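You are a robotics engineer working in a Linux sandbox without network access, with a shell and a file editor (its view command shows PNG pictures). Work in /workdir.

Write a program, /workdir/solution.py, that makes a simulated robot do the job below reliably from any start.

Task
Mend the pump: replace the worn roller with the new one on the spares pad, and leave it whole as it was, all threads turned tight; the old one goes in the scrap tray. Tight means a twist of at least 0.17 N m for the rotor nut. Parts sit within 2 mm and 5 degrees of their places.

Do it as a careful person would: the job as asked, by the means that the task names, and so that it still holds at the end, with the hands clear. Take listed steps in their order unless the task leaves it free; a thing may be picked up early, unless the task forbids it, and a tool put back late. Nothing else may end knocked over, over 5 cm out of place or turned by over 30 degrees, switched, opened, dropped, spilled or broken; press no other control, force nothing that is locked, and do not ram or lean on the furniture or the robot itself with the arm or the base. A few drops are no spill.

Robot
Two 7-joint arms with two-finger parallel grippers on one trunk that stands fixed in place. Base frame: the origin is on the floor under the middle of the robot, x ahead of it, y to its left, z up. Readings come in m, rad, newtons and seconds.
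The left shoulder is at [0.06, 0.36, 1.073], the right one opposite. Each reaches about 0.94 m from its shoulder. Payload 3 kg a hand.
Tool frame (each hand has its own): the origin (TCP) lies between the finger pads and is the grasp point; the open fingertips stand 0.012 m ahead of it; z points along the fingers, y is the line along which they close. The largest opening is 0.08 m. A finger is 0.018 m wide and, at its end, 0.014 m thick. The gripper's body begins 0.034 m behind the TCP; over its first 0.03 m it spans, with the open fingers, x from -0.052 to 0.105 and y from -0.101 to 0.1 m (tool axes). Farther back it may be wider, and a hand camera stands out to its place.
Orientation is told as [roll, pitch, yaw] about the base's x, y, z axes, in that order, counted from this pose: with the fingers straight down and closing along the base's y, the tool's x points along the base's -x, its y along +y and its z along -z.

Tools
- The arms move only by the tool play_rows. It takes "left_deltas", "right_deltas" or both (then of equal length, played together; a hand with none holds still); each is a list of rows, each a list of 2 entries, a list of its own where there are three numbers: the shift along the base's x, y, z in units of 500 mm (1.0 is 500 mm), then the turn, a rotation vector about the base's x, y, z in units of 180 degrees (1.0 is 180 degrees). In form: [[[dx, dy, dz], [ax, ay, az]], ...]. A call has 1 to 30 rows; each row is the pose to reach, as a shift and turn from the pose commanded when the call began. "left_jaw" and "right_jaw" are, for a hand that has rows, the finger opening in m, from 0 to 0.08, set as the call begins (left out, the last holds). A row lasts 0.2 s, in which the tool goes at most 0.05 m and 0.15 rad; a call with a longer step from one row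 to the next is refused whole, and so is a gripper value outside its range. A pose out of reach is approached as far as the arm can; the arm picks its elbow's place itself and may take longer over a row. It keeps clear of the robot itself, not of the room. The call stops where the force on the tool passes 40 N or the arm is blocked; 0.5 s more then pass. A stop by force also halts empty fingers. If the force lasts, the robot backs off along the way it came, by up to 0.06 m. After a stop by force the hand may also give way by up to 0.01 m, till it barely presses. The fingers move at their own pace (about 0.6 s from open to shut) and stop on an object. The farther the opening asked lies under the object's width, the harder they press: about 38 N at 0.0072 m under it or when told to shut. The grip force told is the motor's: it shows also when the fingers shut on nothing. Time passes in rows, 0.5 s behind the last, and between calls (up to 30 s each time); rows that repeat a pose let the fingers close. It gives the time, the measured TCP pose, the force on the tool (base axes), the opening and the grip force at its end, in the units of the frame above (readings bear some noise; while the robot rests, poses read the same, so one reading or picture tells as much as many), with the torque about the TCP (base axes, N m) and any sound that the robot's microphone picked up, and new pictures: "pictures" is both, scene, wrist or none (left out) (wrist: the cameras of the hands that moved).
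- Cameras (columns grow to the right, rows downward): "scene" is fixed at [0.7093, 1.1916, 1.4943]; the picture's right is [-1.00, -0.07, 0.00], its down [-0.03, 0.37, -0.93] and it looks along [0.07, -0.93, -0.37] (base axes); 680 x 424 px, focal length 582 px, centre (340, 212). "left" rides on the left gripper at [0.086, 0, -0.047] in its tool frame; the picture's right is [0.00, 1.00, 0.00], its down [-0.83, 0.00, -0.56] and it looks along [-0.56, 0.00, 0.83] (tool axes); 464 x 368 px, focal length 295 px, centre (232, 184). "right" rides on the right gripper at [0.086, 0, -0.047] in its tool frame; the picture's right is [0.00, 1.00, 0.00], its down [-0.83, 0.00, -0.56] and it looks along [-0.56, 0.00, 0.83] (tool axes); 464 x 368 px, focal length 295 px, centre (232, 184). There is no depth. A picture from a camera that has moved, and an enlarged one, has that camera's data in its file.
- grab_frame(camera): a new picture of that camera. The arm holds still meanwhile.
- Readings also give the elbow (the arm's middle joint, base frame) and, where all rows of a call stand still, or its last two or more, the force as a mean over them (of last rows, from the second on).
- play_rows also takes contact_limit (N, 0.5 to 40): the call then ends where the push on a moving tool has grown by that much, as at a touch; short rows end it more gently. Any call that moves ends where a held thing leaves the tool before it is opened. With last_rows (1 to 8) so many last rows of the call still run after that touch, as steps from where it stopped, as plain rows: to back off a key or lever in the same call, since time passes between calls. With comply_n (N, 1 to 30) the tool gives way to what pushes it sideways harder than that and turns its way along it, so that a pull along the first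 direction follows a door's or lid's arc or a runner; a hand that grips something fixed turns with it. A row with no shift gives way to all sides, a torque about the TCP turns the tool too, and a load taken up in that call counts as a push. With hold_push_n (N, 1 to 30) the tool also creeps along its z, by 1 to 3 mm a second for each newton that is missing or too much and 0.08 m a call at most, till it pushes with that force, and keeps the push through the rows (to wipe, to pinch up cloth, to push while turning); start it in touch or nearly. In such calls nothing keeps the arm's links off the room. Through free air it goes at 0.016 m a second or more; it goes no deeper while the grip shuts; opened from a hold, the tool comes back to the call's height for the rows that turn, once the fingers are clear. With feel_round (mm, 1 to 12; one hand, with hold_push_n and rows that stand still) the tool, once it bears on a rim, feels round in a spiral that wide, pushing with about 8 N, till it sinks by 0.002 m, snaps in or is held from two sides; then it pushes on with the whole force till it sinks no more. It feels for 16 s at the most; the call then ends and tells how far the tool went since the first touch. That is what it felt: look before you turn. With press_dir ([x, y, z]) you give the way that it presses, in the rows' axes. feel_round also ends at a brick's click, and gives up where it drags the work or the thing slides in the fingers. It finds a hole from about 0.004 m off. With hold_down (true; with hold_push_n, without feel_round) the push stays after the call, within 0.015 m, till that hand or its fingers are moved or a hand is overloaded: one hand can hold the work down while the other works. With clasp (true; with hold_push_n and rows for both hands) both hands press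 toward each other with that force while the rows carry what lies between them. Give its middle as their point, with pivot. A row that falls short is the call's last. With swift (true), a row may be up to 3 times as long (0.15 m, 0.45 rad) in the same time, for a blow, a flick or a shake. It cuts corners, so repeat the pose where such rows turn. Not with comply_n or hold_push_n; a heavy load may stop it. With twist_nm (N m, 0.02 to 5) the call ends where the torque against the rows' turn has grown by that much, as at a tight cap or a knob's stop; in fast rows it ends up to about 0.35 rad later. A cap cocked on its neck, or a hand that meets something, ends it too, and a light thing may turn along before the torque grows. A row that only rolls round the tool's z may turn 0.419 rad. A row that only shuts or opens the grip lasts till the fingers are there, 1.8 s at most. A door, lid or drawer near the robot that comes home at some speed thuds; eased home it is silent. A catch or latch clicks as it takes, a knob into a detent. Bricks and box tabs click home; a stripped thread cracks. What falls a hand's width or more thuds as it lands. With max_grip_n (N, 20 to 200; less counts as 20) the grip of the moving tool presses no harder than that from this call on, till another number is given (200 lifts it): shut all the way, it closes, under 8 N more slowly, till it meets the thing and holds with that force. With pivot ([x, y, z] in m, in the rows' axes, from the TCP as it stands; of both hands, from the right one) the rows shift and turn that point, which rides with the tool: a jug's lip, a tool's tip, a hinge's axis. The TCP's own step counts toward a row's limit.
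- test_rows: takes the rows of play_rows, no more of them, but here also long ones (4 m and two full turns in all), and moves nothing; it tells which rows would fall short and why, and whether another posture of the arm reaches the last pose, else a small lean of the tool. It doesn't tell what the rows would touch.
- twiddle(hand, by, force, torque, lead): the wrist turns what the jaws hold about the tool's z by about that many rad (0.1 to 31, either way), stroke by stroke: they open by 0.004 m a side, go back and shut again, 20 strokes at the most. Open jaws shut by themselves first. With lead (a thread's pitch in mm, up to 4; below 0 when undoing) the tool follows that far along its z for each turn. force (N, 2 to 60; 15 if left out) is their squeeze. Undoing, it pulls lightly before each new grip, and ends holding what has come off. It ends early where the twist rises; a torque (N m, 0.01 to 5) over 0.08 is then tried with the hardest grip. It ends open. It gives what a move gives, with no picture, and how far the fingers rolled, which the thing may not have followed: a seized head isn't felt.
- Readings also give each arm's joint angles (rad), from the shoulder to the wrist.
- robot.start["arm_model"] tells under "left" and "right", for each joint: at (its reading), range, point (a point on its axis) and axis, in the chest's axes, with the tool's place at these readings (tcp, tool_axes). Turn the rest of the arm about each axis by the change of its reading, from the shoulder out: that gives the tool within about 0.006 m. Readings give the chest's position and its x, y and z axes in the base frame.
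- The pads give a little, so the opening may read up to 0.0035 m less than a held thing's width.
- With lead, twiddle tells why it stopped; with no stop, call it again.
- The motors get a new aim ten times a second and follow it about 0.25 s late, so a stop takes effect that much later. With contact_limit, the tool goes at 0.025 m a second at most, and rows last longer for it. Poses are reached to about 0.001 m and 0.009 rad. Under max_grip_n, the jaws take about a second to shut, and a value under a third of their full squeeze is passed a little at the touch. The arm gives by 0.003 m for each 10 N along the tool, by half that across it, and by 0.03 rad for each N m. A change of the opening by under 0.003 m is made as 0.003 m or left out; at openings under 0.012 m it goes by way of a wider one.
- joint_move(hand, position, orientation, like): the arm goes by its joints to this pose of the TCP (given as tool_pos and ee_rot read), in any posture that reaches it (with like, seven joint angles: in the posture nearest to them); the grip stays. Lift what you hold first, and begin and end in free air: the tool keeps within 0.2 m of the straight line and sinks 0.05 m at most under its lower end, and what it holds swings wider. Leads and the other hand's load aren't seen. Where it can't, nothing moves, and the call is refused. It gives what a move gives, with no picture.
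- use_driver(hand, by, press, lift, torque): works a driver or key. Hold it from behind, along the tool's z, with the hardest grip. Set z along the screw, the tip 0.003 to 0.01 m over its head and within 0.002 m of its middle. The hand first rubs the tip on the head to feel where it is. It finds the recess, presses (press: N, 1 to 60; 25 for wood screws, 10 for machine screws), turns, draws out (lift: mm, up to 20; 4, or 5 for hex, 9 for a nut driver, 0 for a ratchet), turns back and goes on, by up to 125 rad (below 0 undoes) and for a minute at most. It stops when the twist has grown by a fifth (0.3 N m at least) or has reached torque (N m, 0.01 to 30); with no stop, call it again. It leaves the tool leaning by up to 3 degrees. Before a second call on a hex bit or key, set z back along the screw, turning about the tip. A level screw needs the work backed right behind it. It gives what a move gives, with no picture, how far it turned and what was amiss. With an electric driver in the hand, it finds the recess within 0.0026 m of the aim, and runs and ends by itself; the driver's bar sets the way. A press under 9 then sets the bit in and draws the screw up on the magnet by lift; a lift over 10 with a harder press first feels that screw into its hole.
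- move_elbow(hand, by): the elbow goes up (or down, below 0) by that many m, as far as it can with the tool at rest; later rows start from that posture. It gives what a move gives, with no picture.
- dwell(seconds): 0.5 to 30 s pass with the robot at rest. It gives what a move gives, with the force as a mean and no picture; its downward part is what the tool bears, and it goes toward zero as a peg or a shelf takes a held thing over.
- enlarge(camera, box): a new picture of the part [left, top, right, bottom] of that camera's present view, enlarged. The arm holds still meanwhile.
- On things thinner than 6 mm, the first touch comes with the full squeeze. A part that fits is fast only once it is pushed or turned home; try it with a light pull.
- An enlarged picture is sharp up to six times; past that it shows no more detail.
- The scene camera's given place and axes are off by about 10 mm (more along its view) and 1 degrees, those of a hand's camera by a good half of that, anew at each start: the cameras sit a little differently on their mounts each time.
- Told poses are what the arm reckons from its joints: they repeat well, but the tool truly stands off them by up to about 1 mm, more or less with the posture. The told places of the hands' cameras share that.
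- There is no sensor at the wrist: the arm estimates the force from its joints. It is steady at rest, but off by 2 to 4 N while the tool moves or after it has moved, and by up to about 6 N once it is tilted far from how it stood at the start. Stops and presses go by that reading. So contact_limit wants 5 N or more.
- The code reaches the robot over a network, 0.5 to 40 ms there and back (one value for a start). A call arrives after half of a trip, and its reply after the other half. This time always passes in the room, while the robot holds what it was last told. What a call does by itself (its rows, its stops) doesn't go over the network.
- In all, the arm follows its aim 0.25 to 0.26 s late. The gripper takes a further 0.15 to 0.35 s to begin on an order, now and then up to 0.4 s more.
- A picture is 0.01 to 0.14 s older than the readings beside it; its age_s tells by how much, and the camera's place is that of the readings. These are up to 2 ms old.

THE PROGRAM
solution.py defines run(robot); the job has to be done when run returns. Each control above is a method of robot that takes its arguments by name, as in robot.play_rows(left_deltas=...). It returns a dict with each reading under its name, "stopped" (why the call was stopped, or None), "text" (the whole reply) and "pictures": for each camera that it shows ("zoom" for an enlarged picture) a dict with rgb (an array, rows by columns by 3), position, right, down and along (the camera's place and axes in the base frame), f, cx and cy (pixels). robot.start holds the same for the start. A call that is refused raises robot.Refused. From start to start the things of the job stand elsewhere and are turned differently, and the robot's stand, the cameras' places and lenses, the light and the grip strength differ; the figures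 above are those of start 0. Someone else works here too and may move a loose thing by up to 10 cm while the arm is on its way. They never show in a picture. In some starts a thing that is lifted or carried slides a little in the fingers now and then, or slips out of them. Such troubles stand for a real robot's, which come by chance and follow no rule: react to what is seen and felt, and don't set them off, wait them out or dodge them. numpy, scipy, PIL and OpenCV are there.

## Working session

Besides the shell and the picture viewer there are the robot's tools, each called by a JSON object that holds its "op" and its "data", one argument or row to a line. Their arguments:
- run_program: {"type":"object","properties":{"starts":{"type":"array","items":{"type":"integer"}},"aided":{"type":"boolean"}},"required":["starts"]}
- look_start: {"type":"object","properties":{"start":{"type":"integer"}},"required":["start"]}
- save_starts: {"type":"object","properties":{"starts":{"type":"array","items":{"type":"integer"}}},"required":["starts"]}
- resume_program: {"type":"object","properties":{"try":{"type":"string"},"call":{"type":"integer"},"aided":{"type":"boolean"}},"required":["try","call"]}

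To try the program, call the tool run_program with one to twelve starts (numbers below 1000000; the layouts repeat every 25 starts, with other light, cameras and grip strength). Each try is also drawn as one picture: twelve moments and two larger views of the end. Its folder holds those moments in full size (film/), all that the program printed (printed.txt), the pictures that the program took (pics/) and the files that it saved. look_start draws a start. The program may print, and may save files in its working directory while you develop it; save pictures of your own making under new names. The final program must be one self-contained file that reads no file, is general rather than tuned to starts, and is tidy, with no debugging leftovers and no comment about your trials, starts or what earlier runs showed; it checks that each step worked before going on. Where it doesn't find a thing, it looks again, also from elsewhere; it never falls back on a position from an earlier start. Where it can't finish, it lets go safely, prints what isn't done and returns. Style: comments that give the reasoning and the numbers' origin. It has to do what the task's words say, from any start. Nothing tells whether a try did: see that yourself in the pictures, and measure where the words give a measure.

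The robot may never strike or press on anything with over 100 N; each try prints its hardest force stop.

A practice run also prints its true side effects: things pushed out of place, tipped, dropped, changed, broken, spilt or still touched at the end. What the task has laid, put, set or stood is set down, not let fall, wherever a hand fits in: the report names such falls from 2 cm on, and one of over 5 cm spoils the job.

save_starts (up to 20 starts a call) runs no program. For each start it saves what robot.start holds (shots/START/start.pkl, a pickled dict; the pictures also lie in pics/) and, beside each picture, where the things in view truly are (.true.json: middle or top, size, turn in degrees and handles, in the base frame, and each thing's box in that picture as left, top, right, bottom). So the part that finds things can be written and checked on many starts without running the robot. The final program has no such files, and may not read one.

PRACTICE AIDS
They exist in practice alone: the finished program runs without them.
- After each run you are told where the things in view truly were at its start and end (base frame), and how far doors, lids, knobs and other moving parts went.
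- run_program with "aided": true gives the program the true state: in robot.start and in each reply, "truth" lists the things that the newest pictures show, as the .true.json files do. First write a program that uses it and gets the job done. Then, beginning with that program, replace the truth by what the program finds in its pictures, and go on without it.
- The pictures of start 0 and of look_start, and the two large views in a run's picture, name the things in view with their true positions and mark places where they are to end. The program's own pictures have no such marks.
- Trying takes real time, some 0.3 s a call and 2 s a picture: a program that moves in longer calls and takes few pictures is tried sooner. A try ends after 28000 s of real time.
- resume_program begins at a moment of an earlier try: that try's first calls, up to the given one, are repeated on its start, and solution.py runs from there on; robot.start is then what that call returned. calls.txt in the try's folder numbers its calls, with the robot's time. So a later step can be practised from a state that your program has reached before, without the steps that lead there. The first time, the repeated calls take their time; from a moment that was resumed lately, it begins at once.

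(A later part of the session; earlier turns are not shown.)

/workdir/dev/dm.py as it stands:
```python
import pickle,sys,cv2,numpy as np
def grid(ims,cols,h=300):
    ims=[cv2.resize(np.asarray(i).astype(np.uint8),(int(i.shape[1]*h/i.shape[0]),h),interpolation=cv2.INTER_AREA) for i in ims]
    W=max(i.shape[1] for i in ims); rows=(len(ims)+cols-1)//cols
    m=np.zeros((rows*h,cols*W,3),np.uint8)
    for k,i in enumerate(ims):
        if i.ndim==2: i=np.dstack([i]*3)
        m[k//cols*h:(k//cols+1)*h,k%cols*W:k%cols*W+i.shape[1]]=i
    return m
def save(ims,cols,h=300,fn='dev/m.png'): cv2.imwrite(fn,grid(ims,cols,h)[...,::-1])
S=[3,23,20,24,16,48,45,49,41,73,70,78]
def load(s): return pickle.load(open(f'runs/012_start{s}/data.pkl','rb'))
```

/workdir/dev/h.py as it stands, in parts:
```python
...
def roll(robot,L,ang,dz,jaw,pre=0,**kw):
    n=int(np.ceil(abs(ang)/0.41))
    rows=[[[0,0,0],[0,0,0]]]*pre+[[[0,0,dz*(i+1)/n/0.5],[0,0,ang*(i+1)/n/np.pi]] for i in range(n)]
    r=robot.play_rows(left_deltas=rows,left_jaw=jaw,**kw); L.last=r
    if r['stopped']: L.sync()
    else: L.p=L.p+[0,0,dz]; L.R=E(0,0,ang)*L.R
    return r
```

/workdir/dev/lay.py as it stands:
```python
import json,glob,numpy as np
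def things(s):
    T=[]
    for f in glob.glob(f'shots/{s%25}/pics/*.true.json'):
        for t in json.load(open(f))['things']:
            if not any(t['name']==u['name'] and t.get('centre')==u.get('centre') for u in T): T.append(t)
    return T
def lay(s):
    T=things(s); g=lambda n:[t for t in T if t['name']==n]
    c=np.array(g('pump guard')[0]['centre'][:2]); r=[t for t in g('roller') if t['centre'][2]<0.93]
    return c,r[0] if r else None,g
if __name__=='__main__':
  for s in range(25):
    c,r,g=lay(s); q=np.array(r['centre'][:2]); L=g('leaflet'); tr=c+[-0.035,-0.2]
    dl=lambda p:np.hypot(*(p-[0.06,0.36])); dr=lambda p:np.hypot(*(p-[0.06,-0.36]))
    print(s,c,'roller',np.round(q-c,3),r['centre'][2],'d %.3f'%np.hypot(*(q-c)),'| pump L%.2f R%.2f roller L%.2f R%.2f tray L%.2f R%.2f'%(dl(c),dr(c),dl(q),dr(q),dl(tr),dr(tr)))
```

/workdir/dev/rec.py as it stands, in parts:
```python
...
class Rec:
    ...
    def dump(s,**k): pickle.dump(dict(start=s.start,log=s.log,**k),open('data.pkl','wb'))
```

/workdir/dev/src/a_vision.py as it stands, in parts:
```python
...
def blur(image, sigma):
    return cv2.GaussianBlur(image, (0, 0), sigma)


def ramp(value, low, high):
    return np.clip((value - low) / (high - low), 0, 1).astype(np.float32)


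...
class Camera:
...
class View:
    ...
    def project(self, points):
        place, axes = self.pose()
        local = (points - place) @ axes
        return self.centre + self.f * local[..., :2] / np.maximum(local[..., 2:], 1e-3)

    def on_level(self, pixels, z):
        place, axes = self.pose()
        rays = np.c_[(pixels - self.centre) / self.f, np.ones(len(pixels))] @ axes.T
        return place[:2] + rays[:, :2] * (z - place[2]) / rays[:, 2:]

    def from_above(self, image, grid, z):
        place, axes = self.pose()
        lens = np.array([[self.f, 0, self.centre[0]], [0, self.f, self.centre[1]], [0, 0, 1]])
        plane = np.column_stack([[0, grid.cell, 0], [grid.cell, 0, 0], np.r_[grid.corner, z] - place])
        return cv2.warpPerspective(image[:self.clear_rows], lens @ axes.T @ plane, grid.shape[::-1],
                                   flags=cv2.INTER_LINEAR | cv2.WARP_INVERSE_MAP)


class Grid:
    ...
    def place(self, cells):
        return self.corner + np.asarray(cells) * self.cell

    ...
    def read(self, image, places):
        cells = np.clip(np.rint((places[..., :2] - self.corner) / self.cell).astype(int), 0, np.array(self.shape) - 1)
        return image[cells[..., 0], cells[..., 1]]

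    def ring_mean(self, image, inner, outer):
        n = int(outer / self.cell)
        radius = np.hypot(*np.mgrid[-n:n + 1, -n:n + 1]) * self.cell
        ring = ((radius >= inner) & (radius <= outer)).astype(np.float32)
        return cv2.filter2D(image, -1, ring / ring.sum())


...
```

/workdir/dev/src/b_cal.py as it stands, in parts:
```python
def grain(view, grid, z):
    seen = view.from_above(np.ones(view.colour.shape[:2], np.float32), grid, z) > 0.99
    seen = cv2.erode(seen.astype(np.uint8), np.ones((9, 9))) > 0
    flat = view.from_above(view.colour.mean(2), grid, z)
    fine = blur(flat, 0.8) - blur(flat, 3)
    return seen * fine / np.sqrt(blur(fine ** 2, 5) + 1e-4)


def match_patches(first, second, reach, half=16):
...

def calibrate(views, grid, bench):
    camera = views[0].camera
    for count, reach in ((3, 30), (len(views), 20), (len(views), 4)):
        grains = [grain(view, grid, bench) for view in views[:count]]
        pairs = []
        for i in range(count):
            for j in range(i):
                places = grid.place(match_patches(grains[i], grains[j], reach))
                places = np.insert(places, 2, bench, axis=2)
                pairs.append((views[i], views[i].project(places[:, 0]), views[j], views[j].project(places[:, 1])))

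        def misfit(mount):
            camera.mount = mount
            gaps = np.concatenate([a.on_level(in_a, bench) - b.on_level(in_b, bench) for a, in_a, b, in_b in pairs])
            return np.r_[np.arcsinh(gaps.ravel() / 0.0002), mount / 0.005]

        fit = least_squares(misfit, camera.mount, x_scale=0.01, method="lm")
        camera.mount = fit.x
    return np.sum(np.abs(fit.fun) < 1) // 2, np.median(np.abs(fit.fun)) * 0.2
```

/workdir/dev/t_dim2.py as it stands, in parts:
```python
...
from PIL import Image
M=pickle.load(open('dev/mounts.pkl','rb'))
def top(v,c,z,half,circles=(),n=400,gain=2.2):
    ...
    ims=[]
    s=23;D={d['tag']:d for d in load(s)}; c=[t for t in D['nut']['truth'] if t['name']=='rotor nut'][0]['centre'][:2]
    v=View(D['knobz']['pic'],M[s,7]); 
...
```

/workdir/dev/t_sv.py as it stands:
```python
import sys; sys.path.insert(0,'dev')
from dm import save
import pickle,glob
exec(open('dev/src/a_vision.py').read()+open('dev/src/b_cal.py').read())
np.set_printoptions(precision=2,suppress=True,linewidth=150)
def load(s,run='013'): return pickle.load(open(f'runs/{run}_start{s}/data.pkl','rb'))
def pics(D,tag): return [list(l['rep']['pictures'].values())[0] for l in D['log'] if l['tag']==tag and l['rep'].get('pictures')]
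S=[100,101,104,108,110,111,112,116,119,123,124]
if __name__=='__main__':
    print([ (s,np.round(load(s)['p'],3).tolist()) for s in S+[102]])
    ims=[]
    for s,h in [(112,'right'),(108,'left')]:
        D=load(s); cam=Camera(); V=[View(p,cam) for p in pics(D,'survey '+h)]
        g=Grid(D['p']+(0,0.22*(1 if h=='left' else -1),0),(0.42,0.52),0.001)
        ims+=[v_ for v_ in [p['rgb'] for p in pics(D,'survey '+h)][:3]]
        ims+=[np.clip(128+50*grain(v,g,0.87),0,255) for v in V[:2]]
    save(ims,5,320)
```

```bash
cd /workdir; python3 - <<'E'
p='dev/src/b_cal.py'; s=open(p).read()
a=s.index('def calibrate')
s=s[:a]+'''def calibrate(views, grid, bench):
    camera = views[0].camera
    for reach in (30, 20, 4):
        pairs = []
        for (a, grain_a), (b, grain_b) in combinations([(view, grain(view, grid, bench)) for view in views], 2):
            places = np.insert(grid.place(match_patches(grain_a, grain_b, reach)), 2, bench, axis=2)
            pairs.append((a, a.project(places[:, 0]), b, b.project(places[:, 1])))
        weights = np.concatenate([np.full(len(in_a), np.sqrt(4 / (len(in_a) + 12))) for _, in_a, _, _ in pairs])

        def gaps(mount):
            camera.mount = mount
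            return np.concatenate([a.on_level(in_a, bench) - b.on_level(in_b, bench) for a, in_a, b, in_b in pairs])

        camera.mount = least_squares(
            lambda mount: np.r_[(weights[:, None] * np.arcsinh(gaps(mount) / 0.0005)).ravel(), mount / 0.006],
            camera.mount, x_scale=0.01, method="lm").x
    return np.sum(np.linalg.norm(gaps(camera.mount), axis=1) < 0.001), np.median(np.abs(gaps(camera.mount))) * 1000


def rim(places, angles, z, near_side=False):
    """Arcs of four points each: point, outward normal, and whether it shows only from its own side."""
    ones = np.ones(len(angles))
    return np.c_[places, z * ones, np.cos(angles), np.sin(angles), 0 * ones, near_side * ones].reshape(-1, 4, 7)


def towards(angle):
    return np.stack([np.cos(angle), np.sin(angle)], axis=-1)


def circle(radius, z, middle=(0, 0), near_side=False, arcs=12):
    angles = np.linspace(0, 2 * np.pi, 4 * arcs, endpoint=False)
    return rim(middle + radius * towards(angles), angles, z, near_side)


def rounded_triangle(corners, radius, z, near_side=False):
    rims = []
    for corner, following in zip(corners, np.roll(corners, -1, axis=0)):
        angles = np.arctan2(corner[1], corner[0]) + np.linspace(-np.pi / 3, np.pi / 3, 16)
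        rims.append(rim(corner + radius * towards(angles), angles, z, near_side))
        side = np.linspace(corner, following, 16) + radius * towards(angles[-1])
        rims.append(rim(side, np.full(16, angles[-1]), z, near_side))
    return np.concatenate(rims)


def contrast(view, rims, poses, gap, offset=0.0):
    turns = Rotation.from_rotvec(poses[:, 3:]).as_matrix()
    points = np.einsum("nij,akj->naki", turns, rims[..., :3], optimize=True) + poses[:, None, None, :3]
    normals = np.einsum("nij,akj->naki", turns, rims[..., 3:6], optimize=True)
    sight = view.pose()[0] - points[:, :, 1]
    image = blur(view.colour, max(0.7, 0.6 * gap * view.f / np.linalg.norm(sight[0, 0])))
    sides = []
    for shift in (offset - gap, offset + gap):
        pixels = view.project(points + shift * normals).astype(np.float32).reshape(len(poses), -1, 2)
        sides.append(cv2.remap(image, pixels, None, cv2.INTER_LINEAR, borderValue=(np.nan,) * 3).reshape(points.shape))
    step = np.linalg.norm(np.mean(sides[1] - sides[0], axis=2), axis=2)
    hidden = (rims[:, 0, 6] > 0) & (np.sum(sight * normals[:, :, 1], axis=2) < 0)
    return np.where(hidden, np.nan, step)


def fit_rims(view, rims, guess, spread):
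    """spread: 6 x k"""
    random = np.random.default_rng(0)
    size = np.abs(rims[..., :3]).max()
    trials = random.uniform(-1, 1, (2000, len(spread)))
    for _ in range(12):
        poses = guess + trials @ spread
        scatter = (np.std(poses, axis=0) * (1, 1, 1, size, size, size)).max()
        gap = np.clip(0.5 * scatter, 0.00025, 0.0012)
        steps = np.nan_to_num(contrast(view, rims, poses, gap))
        best = trials[np.argsort(-np.sum(steps / (steps + 0.15), axis=1))[:25]]
        trials = random.multivariate_normal(best[:10].mean(0), 1.5 * np.cov(best.T), 300)
    pose = guess + best.mean(0) @ spread
    inside, on, outside = (contrast(view, rims, pose[None], 0.0003, offset)[0] for offset in (-0.0008, 0, 0.0008))
    return pose, np.mean((on > 1.3 * np.maximum(inside, outside) + 0.01)[np.isfinite(on)])


PIN_ANGLES = np.pi + np.arange(3) * 2 * np.pi / 3
PINS = 0.028 * towards(PIN_ANGLES)
RIMS = dict(
    guard=np.concatenate([circle(0.014, 0.104), circle(0.014, 0.098, near_side=True), circle(0.011, 0.082, near_side=True)]),
    nut=np.concatenate([circle(0.012, 0.014), circle(0.0033, 0.014, arcs=6), circle(0.0122, 0, near_side=True)]),
    plate=np.concatenate([rounded_triangle(PINS, 0.0125, 0.005), rounded_triangle(PINS, 0.0125, 0, near_side=True)]
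                         + [circle(0.003, 0.005, pin, arcs=6) for pin in PINS]),
    roller=np.concatenate([circle(0.0103, 0.028), circle(0.003, 0.027, arcs=6), circle(0.0103, 0, near_side=True)]),
    rotor=np.concatenate([circle(0.0103, 0.028, pin) for pin in PINS] + [circle(0.038, 0, arcs=24)]),
)
E=None
'''.replace('E=None\n','')
open(p,'w').write(s)
p='dev/src/a_vision.py'; s=open(p).read()
s='from itertools import combinations\n\n'+s
open(p,'w').write(s)
E
python3 /tmp/t.py | cut -c1-110
cat > dev/t_fit.py <<'E'
import sys; sys.path.insert(0,'dev')
from t_sv import *
import dm,time
def draw(v,rims,pose,rgb,gain=2):
    im=np.clip(np.asarray(rgb,float)*gain,0,255).astype(np.uint8).copy()
    P=Rotation.from_rotvec(pose[3:]).apply(rims[...,:3].reshape(-1,3))+pose[:3]
    ok=np.repeat(np.isfinite(contrast(v,rims,pose[None],0.0003)[0]),4)
    for p in v.project(P)[ok]: cv2.circle(im,(int(round(p[0]*8)),int(round(p[1]*8))),10,(0,255,0),-1,cv2.LINE_AA,3)
    return im
if __name__=='__main__':
  M=pickle.load(open('dev/mounts.pkl','rb')); rng=np.random.default_rng(1); ims=[]
  for s in dm.S:
    D={d['tag']:d for d in dm.load(s)}; cam=Camera(); cam.mount=M[s,7]; View(D['cal']['pic'],cam)
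    c=np.array([t for t in D['nut']['truth'] if t['name']=='rotor nut'][0]['centre'][:2]); out=[]
    q=[t for t in D['survey']['truth'] if t['name']=='roller' and t['centre'][2]<0.9][0]['centre'][:2]
    for name,tag,p in [('guard','knobz',np.r_[c,0.92]),('nut','nutz',np.r_[c,0.977]),('plate','nutz',np.r_[c,0.961]),('roller','rollerz',np.r_[q,0.87])]:
        v=View(D[tag]['pic'],cam); sp=np.diag([0.01,0.01,0,0,0,0.2])[[0,1,5] if name=='plate' else [0,1]]
        t=time.time(); pose,ql=fit_rims(v,RIMS[name],np.r_[p,0,0,0]+rng.uniform(-.7,.7,len(sp))@sp,sp)
        out.append('%s %5.1f %5.1f%s q%.2f'%(name,*((pose[:2]-p[:2])*1000),' %5.2f'%np.degrees(pose[5]) if name=='plate' else '',ql))
        if s in (23,16): ims.append(draw(v,RIMS[name],pose,D[tag]['pic']['rgb']))
    print(s,*out,'%.2f'%(time.time()-t),sep=' | ')
  save(ims,4,368)
E
python3 dev/t_fit.py
```

```text
104 [0.58 0.29 1.13] [ 0.56 -0.   -0.83] 294.6 0.09 232.0
  f 0 per 0 k1 0 0.390 [-0.39 -2.51  4.99 -4.77 -8.24  0.96  0.    0.  ] 
  f 1 per 0 k1 0 0.393 [  0.19  -2.36   7.96  -4.   -10.62   0.94 -10.62   0.  ] 
  f 0 per 0 k1 1 0.393 [-0.68 -2.06  4.6  -3.21 -7.4   1.11  0.   -6.52] 
  f 0 per 1 k1 0 0.128 [ -0.96  -4.83   4.94 -10.64  -8.35  -2.4    0.     0.  ] 
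  f 1 per 0 k1 1 0.394 [-0.23 -2.1   7.03 -3.2  -9.11  1.11 -8.37 -5.34] 
  f 1 per 1 k1 1 0.129 [ -0.73  -4.73   7.05 -10.33  -9.62  -1.55  -7.92   2.86] [-0.55  0.82 -2.27 -0.47  0.0
112 [0.53 0.24 1.14] [ 0.56 -0.   -0.83] 294.6 0.124 232.0
  f 0 per 0 k1 0 0.327 [ 3.51  1.16  6.14  3.87  1.49 -2.34  0.    0.  ] 
  f 1 per 0 k1 0 0.316 [ 2.95  0.37  2.51  0.86  3.47 -2.9  11.75  0.  ] 
  f 0 per 0 k1 1 0.326 [ 3.58  1.14  6.22  3.81  1.3  -2.38  0.    1.11] 
  f 0 per 1 k1 0 0.097 [ 4.11  0.78  5.68  2.49 -1.56 -5.04  0.    0.  ] 
  f 1 per 0 k1 1 0.314 [ 3.06  0.26  2.54  0.48  3.2  -3.02 12.    1.65] 
  f 1 per 1 k1 1 0.097 [ 4.09  0.72  5.46  2.29 -1.48 -5.04  0.81  0.42] [-0.16  0.51 -1.51  0.54  0.26 -0.45 
100 [0.63 0.43 1.13] [ 0.56 -0.   -0.83] 294.6 0.039 232.0
  f 0 per 0 k1 0 0.125 [ 1.68  1.67 14.09  0.85 -3.51 -0.93  0.    0.  ] 
  f 1 per 0 k1 0 0.130 [ 1.8   1.72 14.92  1.08 -3.99 -0.86 -2.96  0.  ] 
  f 0 per 0 k1 1 0.125 [ 1.76  1.6  14.29  0.65 -3.75 -0.99  0.    2.7 ] 
  f 0 per 1 k1 0 0.043 [ 1.49  1.99 14.38  2.15 -3.09 -0.48  0.    0.  ] 
  f 1 per 0 k1 1 0.125 [ 1.88  1.65 15.07  0.88 -4.2  -0.93 -2.8   2.65] 
  f 1 per 1 k1 1 0.042 [ 1.52  2.03 14.75  2.29 -3.28 -0.36 -1.38  0.48] [-0.05 -0.28  0.32  0.05  0.08  0.1  
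124 [ 0.52 -0.3   1.14] [ 0.56  0.   -0.83] 294.6 0.108 232.0
  f 0 per 0 k1 0 0.284 [-0.63 -0.11  6.99  3.06  5.37  0.17  0.    0.  ] 
  f 1 per 0 k1 0 0.283 [-0.58 -0.13  6.8   2.98  5.19  0.17  0.68  0.  ] 
  f 0 per 0 k1 1 0.273 [-0.9  -0.27  7.3   2.59  6.08  0.33  0.    4.07] 
  f 0 per 1 k1 0 0.119 [ 0.5  -1.04  8.39  1.27  2.32  1.28  0.    0.  ] 
  f 1 per 0 k1 1 0.272 [-0.97 -0.24  7.51  2.68  6.3   0.32 -0.72  4.16] 
  f 1 per 1 k1 1 0.119 [ 0.5  -1.24  7.78  0.59  2.25  1.36  2.37  1.36] [-0.04 -0.13 -0.78  0.49  0.4   0.26 
3 | guard   0.8  -0.3 q0.77 | nut   1.8  -0.9 q0.39 | plate   1.3  -0.8  0.01 q0.51 | roller  -0.1  -0.7 q0.78 | 0.09
23 | guard  -0.2  -1.5 q0.92 | nut  -0.1  -1.1 q0.46 | plate  -0.4  -1.1  0.06 q0.52 | roller  -0.5  -0.4 q0.80 | 0.10
20 | guard  -0.4  -0.5 q0.78 | nut  -0.4  -0.5 q0.65 | plate  -0.9  -0.3 -0.14 q0.47 | roller   0.2  -0.9 q0.68 | 0.09
24 | guard  -0.3  -0.0 q0.68 | nut  -0.3   0.1 q0.65 | plate  -0.7   0.2  0.12 q0.59 | roller   0.2   0.2 q0.83 | 0.10
16 | guard   0.3  -0.3 q0.82 | nut   0.3  -0.2 q0.70 | plate   0.2  -0.1  0.06 q0.38 | roller   0.6   0.1 q0.71 | 0.09
48 | guard  -0.0  -0.0 q0.86 | nut  -0.1  -0.1 q0.48 | plate  -0.4  -0.1 -0.03 q0.59 | roller  -0.9   0.5 q0.78 | 0.09
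45 | guard   0.4  -0.4 q0.96 | nut   0.4  -0.5 q0.42 | plate   0.1  -0.5 -0.07 q0.46 | roller   0.1  -0.1 q0.78 | 0.09
49 | guard  -0.4  -0.0 q0.78 | nut  -0.1   0.2 q0.58 | plate  -0.5   0.1  0.16 q0.49 | roller  -0.1   0.2 q0.73 | 0.10
41 | guard   0.3  -0.4 q0.73 | nut   0.3  -0.2 q0.57 | plate   0.1  -0.1 -0.02 q0.40 | roller   0.4  -0.1 q0.71 | 0.09
73 | guard  -0.2  -0.3 q0.73 | nut   0.0  -0.2 q0.57 | plate  -0.3  -0.2  0.06 q0.45 | roller  -0.6   0.3 q0.59 | 0.09
70 | guard   0.1   0.3 q0.83 | nut   0.7   0.5 q0.57 | plate   0.2   0.5  0.15 q0.47 | roller   0.5   0.2 q0.74 | 0.10
78 | guard   0.4   0.1 q0.86 | nut   0.4   0.1 q0.57 | plate  -0.1   0.2  0.06 q0.60 | roller  -0.2   0.8 q0.83 | 0.09
```

View /workdir/dev/m.png

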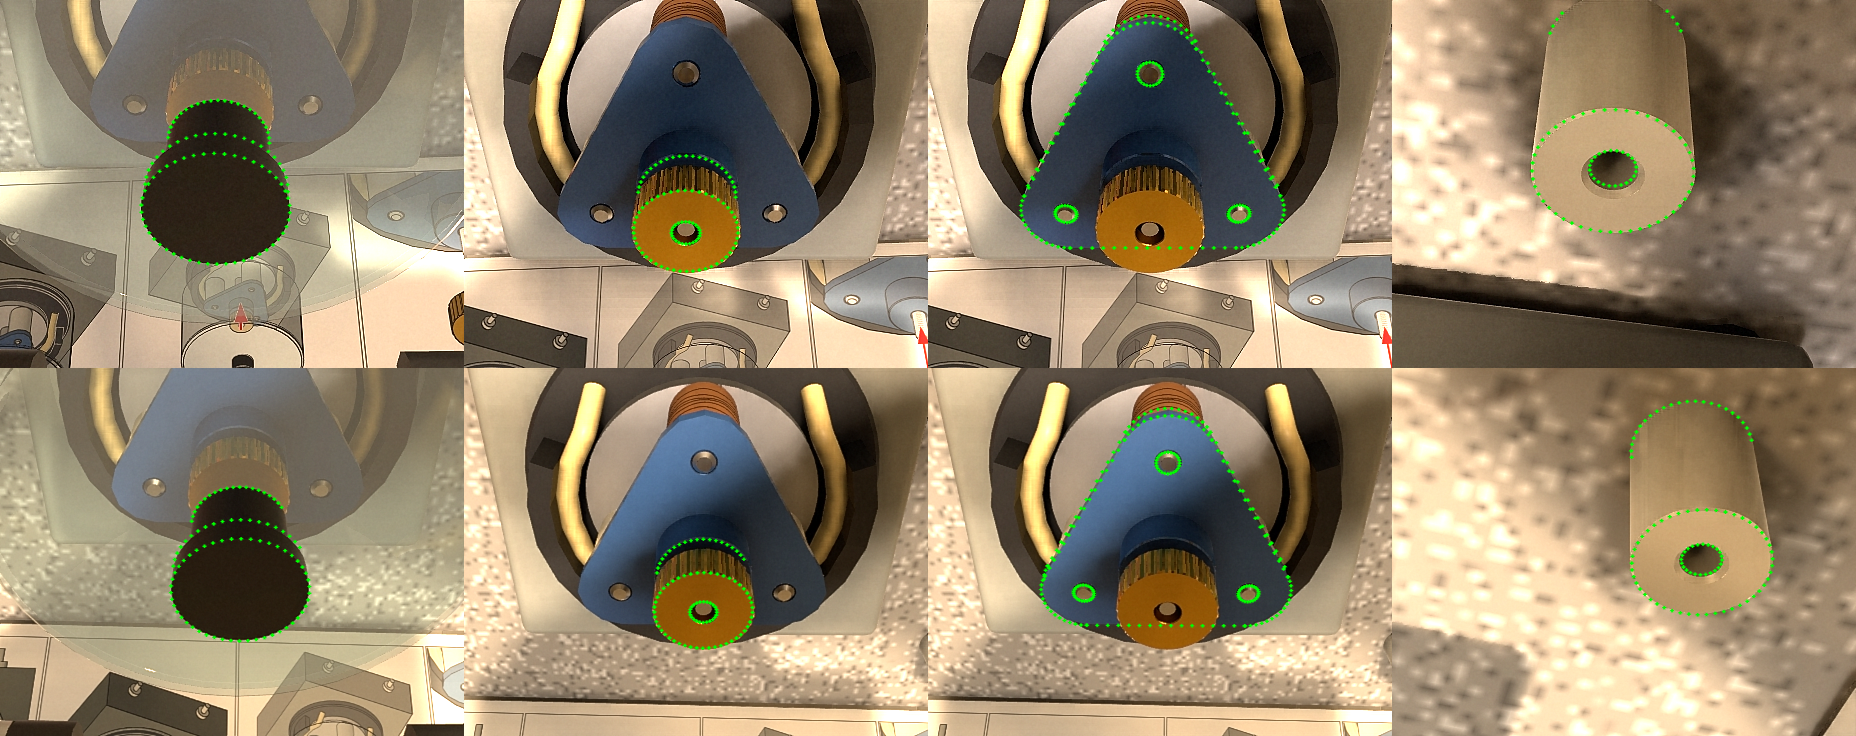

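```bash
cd /workdir; cat > /tmp/t2.py <<'E'
import sys; sys.path.insert(0,'dev')
from t_fit import *
M=pickle.load(open('dev/mounts.pkl','rb')); data=[]
for s in dm.S[1:9]:
    D={d['tag']:d for d in dm.load(s)}; cam=Camera(); cam.mount=M[s,7]; View(D['cal']['pic'],cam)
    c=np.array([t for t in D['nut']['truth'] if t['name']=='rotor nut'][0]['centre'][:2])
    q=[t for t in D['survey']['truth'] if t['name']=='roller' and t['centre'][2]<0.9][0]['centre'][:2]; d={}
    for name,tag,p in [('guard','knobz',np.r_[c,0.92]),('nut','nutz',np.r_[c,0.977]),('plate','nutz',np.r_[c,0.961]),('roller','rollerz',np.r_[q,0.87])]:
        v=View(D[tag]['pic'],cam); sp=np.diag([0.003,0.003,0,0,0,0.03])[[0,1,5] if name=='plate' else [0,1]]
        d[name]=(v,fit_rims(v,RIMS[name],np.r_[p,0,0,0],sp)[0])
    data.append(d)
def scan(name,label,f,vals):
    sc=[]
    for x in vals:
        c=np.array([contrast(d[name][0],f(x),d[name][1][None],0.0002)[0] for d in data]); sc.append(np.nanmean(c/(c+0.15)))
    print(name,label,'%.4f'%vals[np.argmax(sc)],np.round(sc,2))
A=lambda c,r=0.001:np.linspace(c-r,c+r,11)
scan('plate','r top',lambda x:rounded_triangle(PINS,x,0.005),A(0.012))
scan('plate','r bot',lambda x:rounded_triangle(PINS,x,0,True),A(0.012))
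scan('plate','hole',lambda x:np.concatenate([circle(x,0.005,p) for p in PINS]),A(0.003))
scan('nut','top',lambda x:circle(x,0.014),A(0.012)); scan('nut','bore',lambda x:circle(x,0.014),A(0.0033)); scan('nut','bot',lambda x:circle(x,0,near_side=True),A(0.012))
scan('roller','top',lambda x:circle(x,0.028),A(0.0103)); scan('roller','bore',lambda x:circle(x,0.028),A(0.0034)); scan('roller','bore z',lambda x:circle(0.0029,x),A(0.027));scan('roller','bot',lambda x:circle(x,0,near_side=True),A(0.0103))
scan('guard','top',lambda x:circle(x,0.104),A(0.014)); scan('guard','cap z',lambda x:circle(0.014,x,near_side=True),A(0.098,0.005)); scan('guard','stem z',lambda x:circle(0.011,x,near_side=True),A(0.082,0.002)); scan('guard','lid r',lambda x:circle(x,0.082,arcs=24),A(0.063,0.002))
E
python3 /tmp/t2.py
cat > dev/t_cal2.py <<'E'
import sys; sys.path.insert(0,'dev')
from t_sv import *
M={}
for s in S:
  for h in ('left','right'):
    D=load(s); cam=Camera(); V=[View(p,cam) for p in pics(D,'survey '+h)]
    g=Grid(D['p']+(0,0.22*(1 if h=='left' else -1),0),(0.42,0.52),0.001)
    n2,e2=calibrate(V,g,0.87)
    print(s,h[0],n2,'%.2f'%e2,np.round(cam.mount*1000).astype(int),end=' | '); M[s,h]=cam
  print()
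pickle.dump({k:(c.mount,c.white) for k,c in M.items()},open('dev/m13.pkl','wb'))
E
python3 dev/t_cal2.py
```

```text
plate r top 0.0124 [0.14 0.16 0.19 0.25 0.35 0.46 0.54 0.57 0.56 0.52 0.49]
plate r bot 0.0122 [0.21 0.29 0.41 0.54 0.62 0.67 0.69 0.67 0.57 0.45 0.36]
plate hole 0.0030 [0.45 0.46 0.51 0.63 0.75 0.76 0.7  0.7  0.7  0.61 0.39]
nut top 0.0120 [0.15 0.22 0.36 0.51 0.64 0.71 0.71 0.69 0.67 0.61 0.53]
nut bore 0.0033 [0.56 0.61 0.59 0.62 0.78 0.84 0.82 0.73 0.66 0.53 0.36]
nut bot 0.0124 [0.51 0.48 0.43 0.39 0.4  0.55 0.68 0.7  0.66 0.51 0.57]
roller top 0.0105 [0.05 0.06 0.1  0.22 0.36 0.54 0.6  0.51 0.32 0.22 0.21]
roller bore 0.0030 [0.41 0.52 0.6  0.63 0.61 0.53 0.48 0.48 0.52 0.41 0.21]
roller bore z 0.0276 [0.4  0.45 0.53 0.6  0.62 0.62 0.64 0.67 0.67 0.65 0.62]
roller bot 0.0103 [0.17 0.15 0.12 0.19 0.32 0.46 0.38 0.25 0.16 0.14 0.17]
guard top 0.0140 [0.2  0.3  0.46 0.63 0.74 0.76 0.63 0.37 0.27 0.23 0.22]
guard cap z 0.0990 [0.22 0.26 0.26 0.3  0.35 0.47 0.63 0.46 0.39 0.39 0.49]
guard stem z 0.0820 [0.23 0.28 0.41 0.68 0.83 0.85 0.8  0.62 0.47 0.38 0.37]
guard lid r 0.0610 [0.35 0.24 0.19 0.19 0.18 0.18 0.19 0.19 0.19 0.2  0.19]
100 l 1105 0.14 [ 2  2 14  1 -3 -1] | 100 r 951 0.17 [ 5  0  4 -8  7 -1] | 
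101 l 1142 0.14 [-9 -2 -8  2  3  7] | 101 r 823 0.28 [1 1 6 6 6 1] | 
104 l 264 0.87 [-2 -2  5 -1 -6  1] | 104 r 558 0.50 [ 0  0  8 -3 -1 -7] | 
108 l 1331 0.24 [-4  8 -8  7  4 -1] | 108 r 930 0.38 [ -2  -2  -8  -5   1 -12] | 
110 l 1324 0.13 [-2 -1  5  7 -2 -3] | 110 r 1114 0.21 [-2 -2 -3 -1 -1  1] | 
111 l 972 0.21 [2 6 7 6 1 9] | 111 r 984 0.17 [  8   2 -12  11   4   8] | 
112 l 596 0.62 [ 3  1  6  2  1 -3] | 112 r 530 0.48 [ 2 -3 -1  2 -7  4] | 
116 l 1144 0.18 [-2 -6  3  6 -8  7] | 116 r 933 0.26 [-4  4 -6  4 13 12] | 
119 l 1297 0.20 [ 5  2 -5 -4  1  4] | 119 r 948 0.32 [  1  -1  -4  -4  -3 -10] | 
123 l 1290 0.23 [1 0 3 9 7 5] | 123 r 1143 0.21 [ 1 -3 -6 -1  0 -4] | 
124 l 717 0.35 [ 1  4 -4 10  6 -3] | 124 r 727 0.45 [0 0 7 2 4 1] | 
```

```bash
cd /workdir; sed -i 's/circle(0.014, 0.098/circle(0.014, 0.099/; s/circle(0.0122, 0,/circle(0.0123, 0,/; s/PINS, 0.0125/PINS, 0.0123/g; s/circle(0.0103/circle(0.0104/g; s/0.003, 0.027, arcs/0.003, 0.0275, arcs/' dev/src/b_cal.py
cat > dev/t_map.py <<'E'
import sys; sys.path.insert(0,'dev')
from t_sv import *
import time
M=pickle.load(open('dev/m13.pkl','rb'))
def views(s):
    D=load(s); V=[]
    for h in ('left','right'):
        cam=Camera(); cam.mount,cam.white=M[s,h]; V+=[View(p,cam) for p in pics(D,'survey '+h)]
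    return D,V
def bare_bench(views, grid, z):
    grains=[grain(v,grid,z) for v in views]
    agree=[]
    for a,b in combinations(grains,2):
        if np.mean((a!=0)&(b!=0))>0.02:
            agree.append(np.max([blur(a*np.roll(b,s,(0,1)),4) for s in [(0,0),(0,1),(1,0),(0,-1),(-1,0)]],axis=0))
    return np.sort(agree,axis=0)[-2]
if __name__=='__main__':
    ims=[]
    for s in [100,104,108,112,116,123]:
        D,V=views(s); t=time.time(); g=Grid(D['p']+(0.02,0,0),(0.48,1.05),0.0012)
        a=bare_bench(V,g,0.87); print(time.time()-t)
        ims+=[np.clip(a*255,0,255),(a>0.6)*255.]
    save(ims,4,230)
E
python3 dev/t_map.py
```

```text
0.7759125232696533
0.6745257377624512
0.6734697818756104
0.7027449607849121
0.6834802627563477
0.6797230243682861
```

View /workdir/dev/m.png

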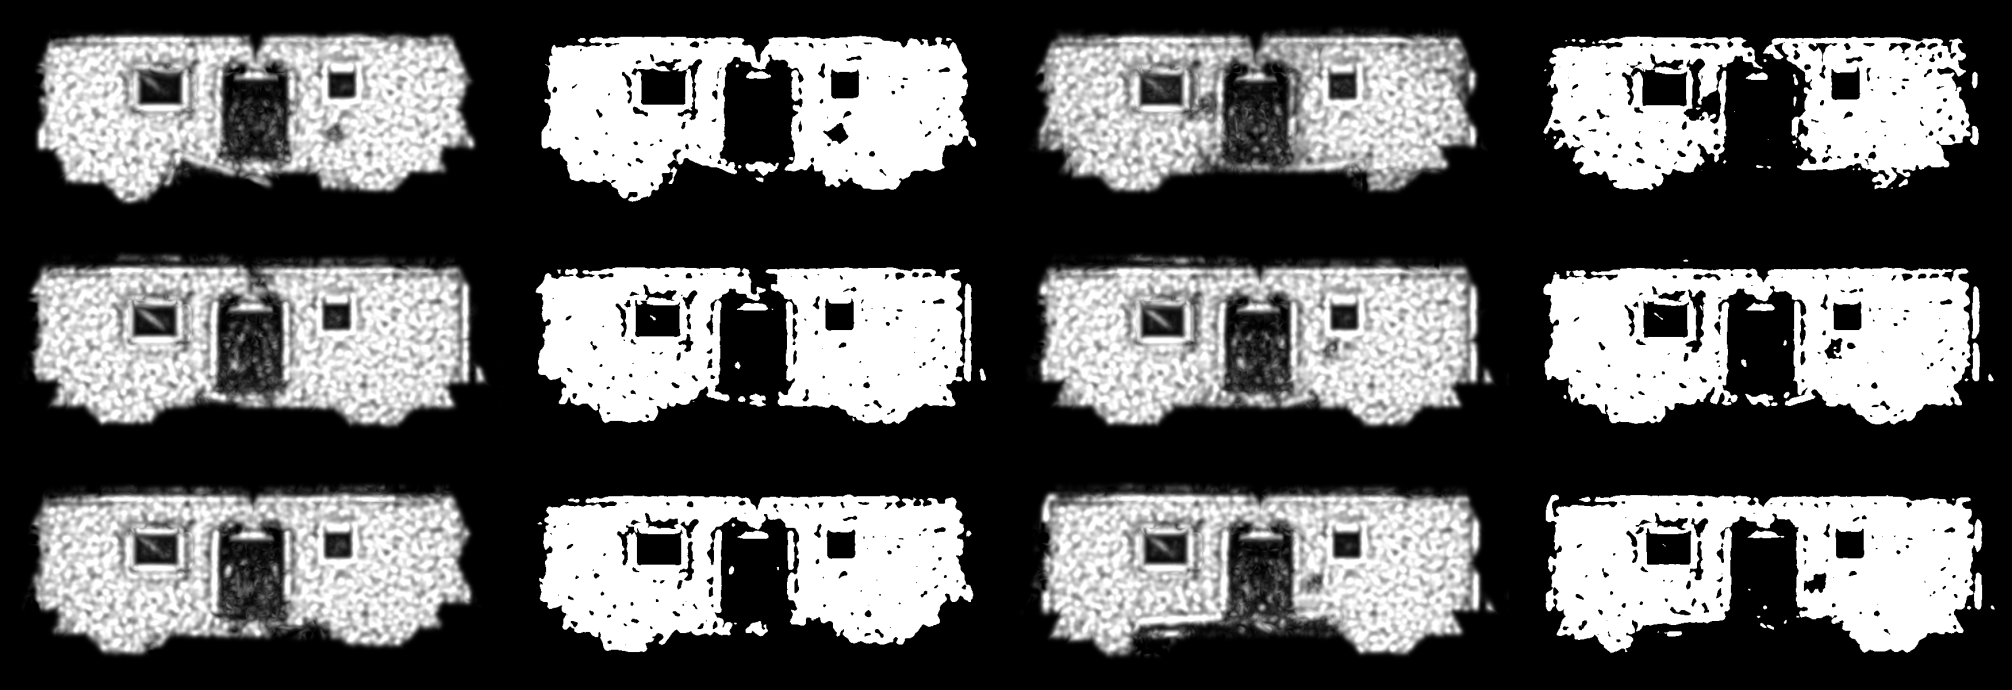

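```bash
cd /workdir; cat > dev/src/b2_map.py <<'E'


def round_kernel(radius, grid):
    size = 2 * round(radius / grid.cell) + 1
    return cv2.getStructuringElement(cv2.MORPH_ELLIPSE, (size, size))


def bare_bench(views, grid, z):
    grains = [grain(view, grid, z) for view in views]
    agreement = np.zeros(grid.shape, np.float32)
    for a, b in combinations(grains, 2):
        energy = np.sqrt((blur(a * a, 4) + 0.05) * (blur(b * b, 4) + 0.05))
        for shift in ((0, 0), (0, 1), (1, 0), (0, -1), (-1, 0)):
            agreement = np.maximum(agreement, blur(a * np.roll(b, shift, (0, 1)), 4) / energy)
    bare = (blur(agreement, 2) > 0.62).astype(np.uint8)
    bare = cv2.morphologyEx(bare, cv2.MORPH_CLOSE, round_kernel(0.004, grid))
    return cv2.morphologyEx(bare, cv2.MORPH_OPEN, round_kernel(0.012, grid))


def mean_over_views(views, grid, z, score):
    """score(view) -> map"""
    total, count = np.zeros(grid.shape), 0.5
    for view in views:
        seen = cv2.erode(view.from_above(np.ones(view.colour.shape[:2], np.float32), grid, z), round_kernel(0.012, grid)) > 0.99
        total, count = total + seen * score(view), count + seen
    return total / count


def coloured(views, grid, z, tint, least):
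    share = mean_over_views(views, grid, z, lambda view: view.from_above(ramp(blur(view.colour, 1) @ tint, 0.8 * least, least), grid, z))
    return (share > 0.4).astype(np.uint8)


def likeness(views, grid, z, tint, face, around):
    def score(view):
        image = view.from_above(view.colour @ np.float32(tint), grid, z)
        return grid.ring_mean(image, *face) - np.max([grid.ring_mean(image, *ring) for ring in around], axis=0)
    return mean_over_views(views, grid, z, score)
E
sed -i "s#open('dev/src/b_cal.py').read())#open('dev/src/b_cal.py').read()+open('dev/src/b2_map.py').read())#" dev/t_sv.py
cat > dev/t_map.py <<'E'
import sys; sys.path.insert(0,'dev')
from t_sv import *
from lay import lay
import time
M=pickle.load(open('dev/m13.pkl','rb'))
def views(s):
    D=load(s); V=[]
    for h in ('left','right'):
        cam=Camera(); cam.mount,cam.white=M[s,h]; V+=[View(p,cam) for p in pics(D,'survey '+h)]
    return D,V
def peaks(m,g,n=2):
    m=m.copy(); o=[]
    for _ in range(n):
        i=np.unravel_index(m.argmax(),m.shape); o.append((m[i],g.place(i))); cv2.circle(m,(int(i[1]),int(i[0])),12,-9,-1)
    return o
if __name__=='__main__':
    ims=[]
    for s in S:
        D,V=views(s); t=time.time(); g=Grid(D['p']+(0.02,0,0),(0.48,1.05),0.0012); c,r,_=lay(s)
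        a=bare_bench(V,g,0.87); red=coloured(V,g,0.885,(1,-1,0),0.8); green=coloured(V,g,0.873,(-1,1,0),0.4)
        ims+=[np.dstack([a*150+red*100,a*150+green*100,a*150])]
        pk=peaks(likeness(V,g,0.899,(1/3,1/3,1/3),(0.005,0.009),[(0,0.002),(0.012,0.017)]),g)
        kn=peaks(likeness(V,g,0.87+0.154,(-1/3,-1/3,-1/3),(0,0.012),[(0.017,0.025)]),g)
        print(s,'roller',['%.2f %s'%(v,np.round((p-r['centre'][:2])*1000)) for v,p in pk],'knob',['%.2f %s'%(v,np.round((p-c)*1000)) for v,p in kn],'tray',np.round((g.place(np.argwhere(red).mean(0))-c)*1000),red.sum()*g.cell**2,'%.1f'%(time.time()-t))
    save(ims,4,210)
E
python3 dev/t_map.py
```

```text
100 roller ['0.49 [-1.  0.]', '0.16 [-125.   13.]'] knob ['0.58 [-141. -382.]', '0.56 [-16.  -9.]'] tray [ -33. -198.] 0.010535039999999999 1.8
101 roller ['0.52 [-2. -1.]', '0.16 [ 94. 218.]'] knob ['0.50 [-131. -367.]', '0.48 [-23.   9.]'] tray [ -34. -199.] 0.010357919999999998 1.9
104 roller ['0.53 [-2.  1.]', '0.18 [130. 189.]'] knob ['0.51 [-144. -377.]', '0.44 [-102. -295.]'] tray [ -34. -198.] 0.010719359999999999 1.8
108 roller ['0.54 [-2.  1.]', '0.19 [261. 400.]'] knob ['0.54 [-17.   9.]', '0.37 [-100.  140.]'] tray [ -33. -197.] 0.010905119999999999 1.8
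110 roller ['0.66 [-2. -0.]', '0.31 [ 230. -309.]'] knob ['0.52 [-19.  -7.]', '0.44 [-143. -392.]'] tray [ -32. -197.] 0.010923839999999999 1.8
111 roller ['0.61 [1. 0.]', '0.17 [200. 306.]'] knob ['0.67 [-20.   7.]', '0.44 [-138. -385.]'] tray [ -32. -198.] 0.010532159999999999 1.8
112 roller ['0.48 [-2.  1.]', '0.21 [114. -52.]'] knob ['0.50 [-20.  10.]', '0.37 [-135. -397.]'] tray [ -32. -198.] 0.010707839999999998 1.8
116 roller ['0.37 [-1.  1.]', '0.15 [-200.   54.]'] knob ['0.61 [-139. -391.]', '0.50 [-154. -386.]'] tray [ -34. -199.] 0.010517759999999998 1.8
119 roller ['0.48 [ 0. -0.]', '0.13 [247. 312.]'] knob ['0.70 [-20.   7.]', '0.48 [-146. -387.]'] tray [ -32. -199.] 0.010588319999999998 2.0
123 roller ['0.52 [-3. -0.]', '0.18 [113. 288.]'] knob ['0.50 [-160. -396.]', '0.49 [-99. 206.]'] tray [ -34. -199.] 0.010691999999999998 2.1
124 roller ['0.46 [-3.  1.]', '0.14 [ 72. 297.]'] knob ['0.65 [-18.   8.]', '0.58 [-145. -387.]'] tray [ -33. -198.] 0.010478879999999998 2.1
```

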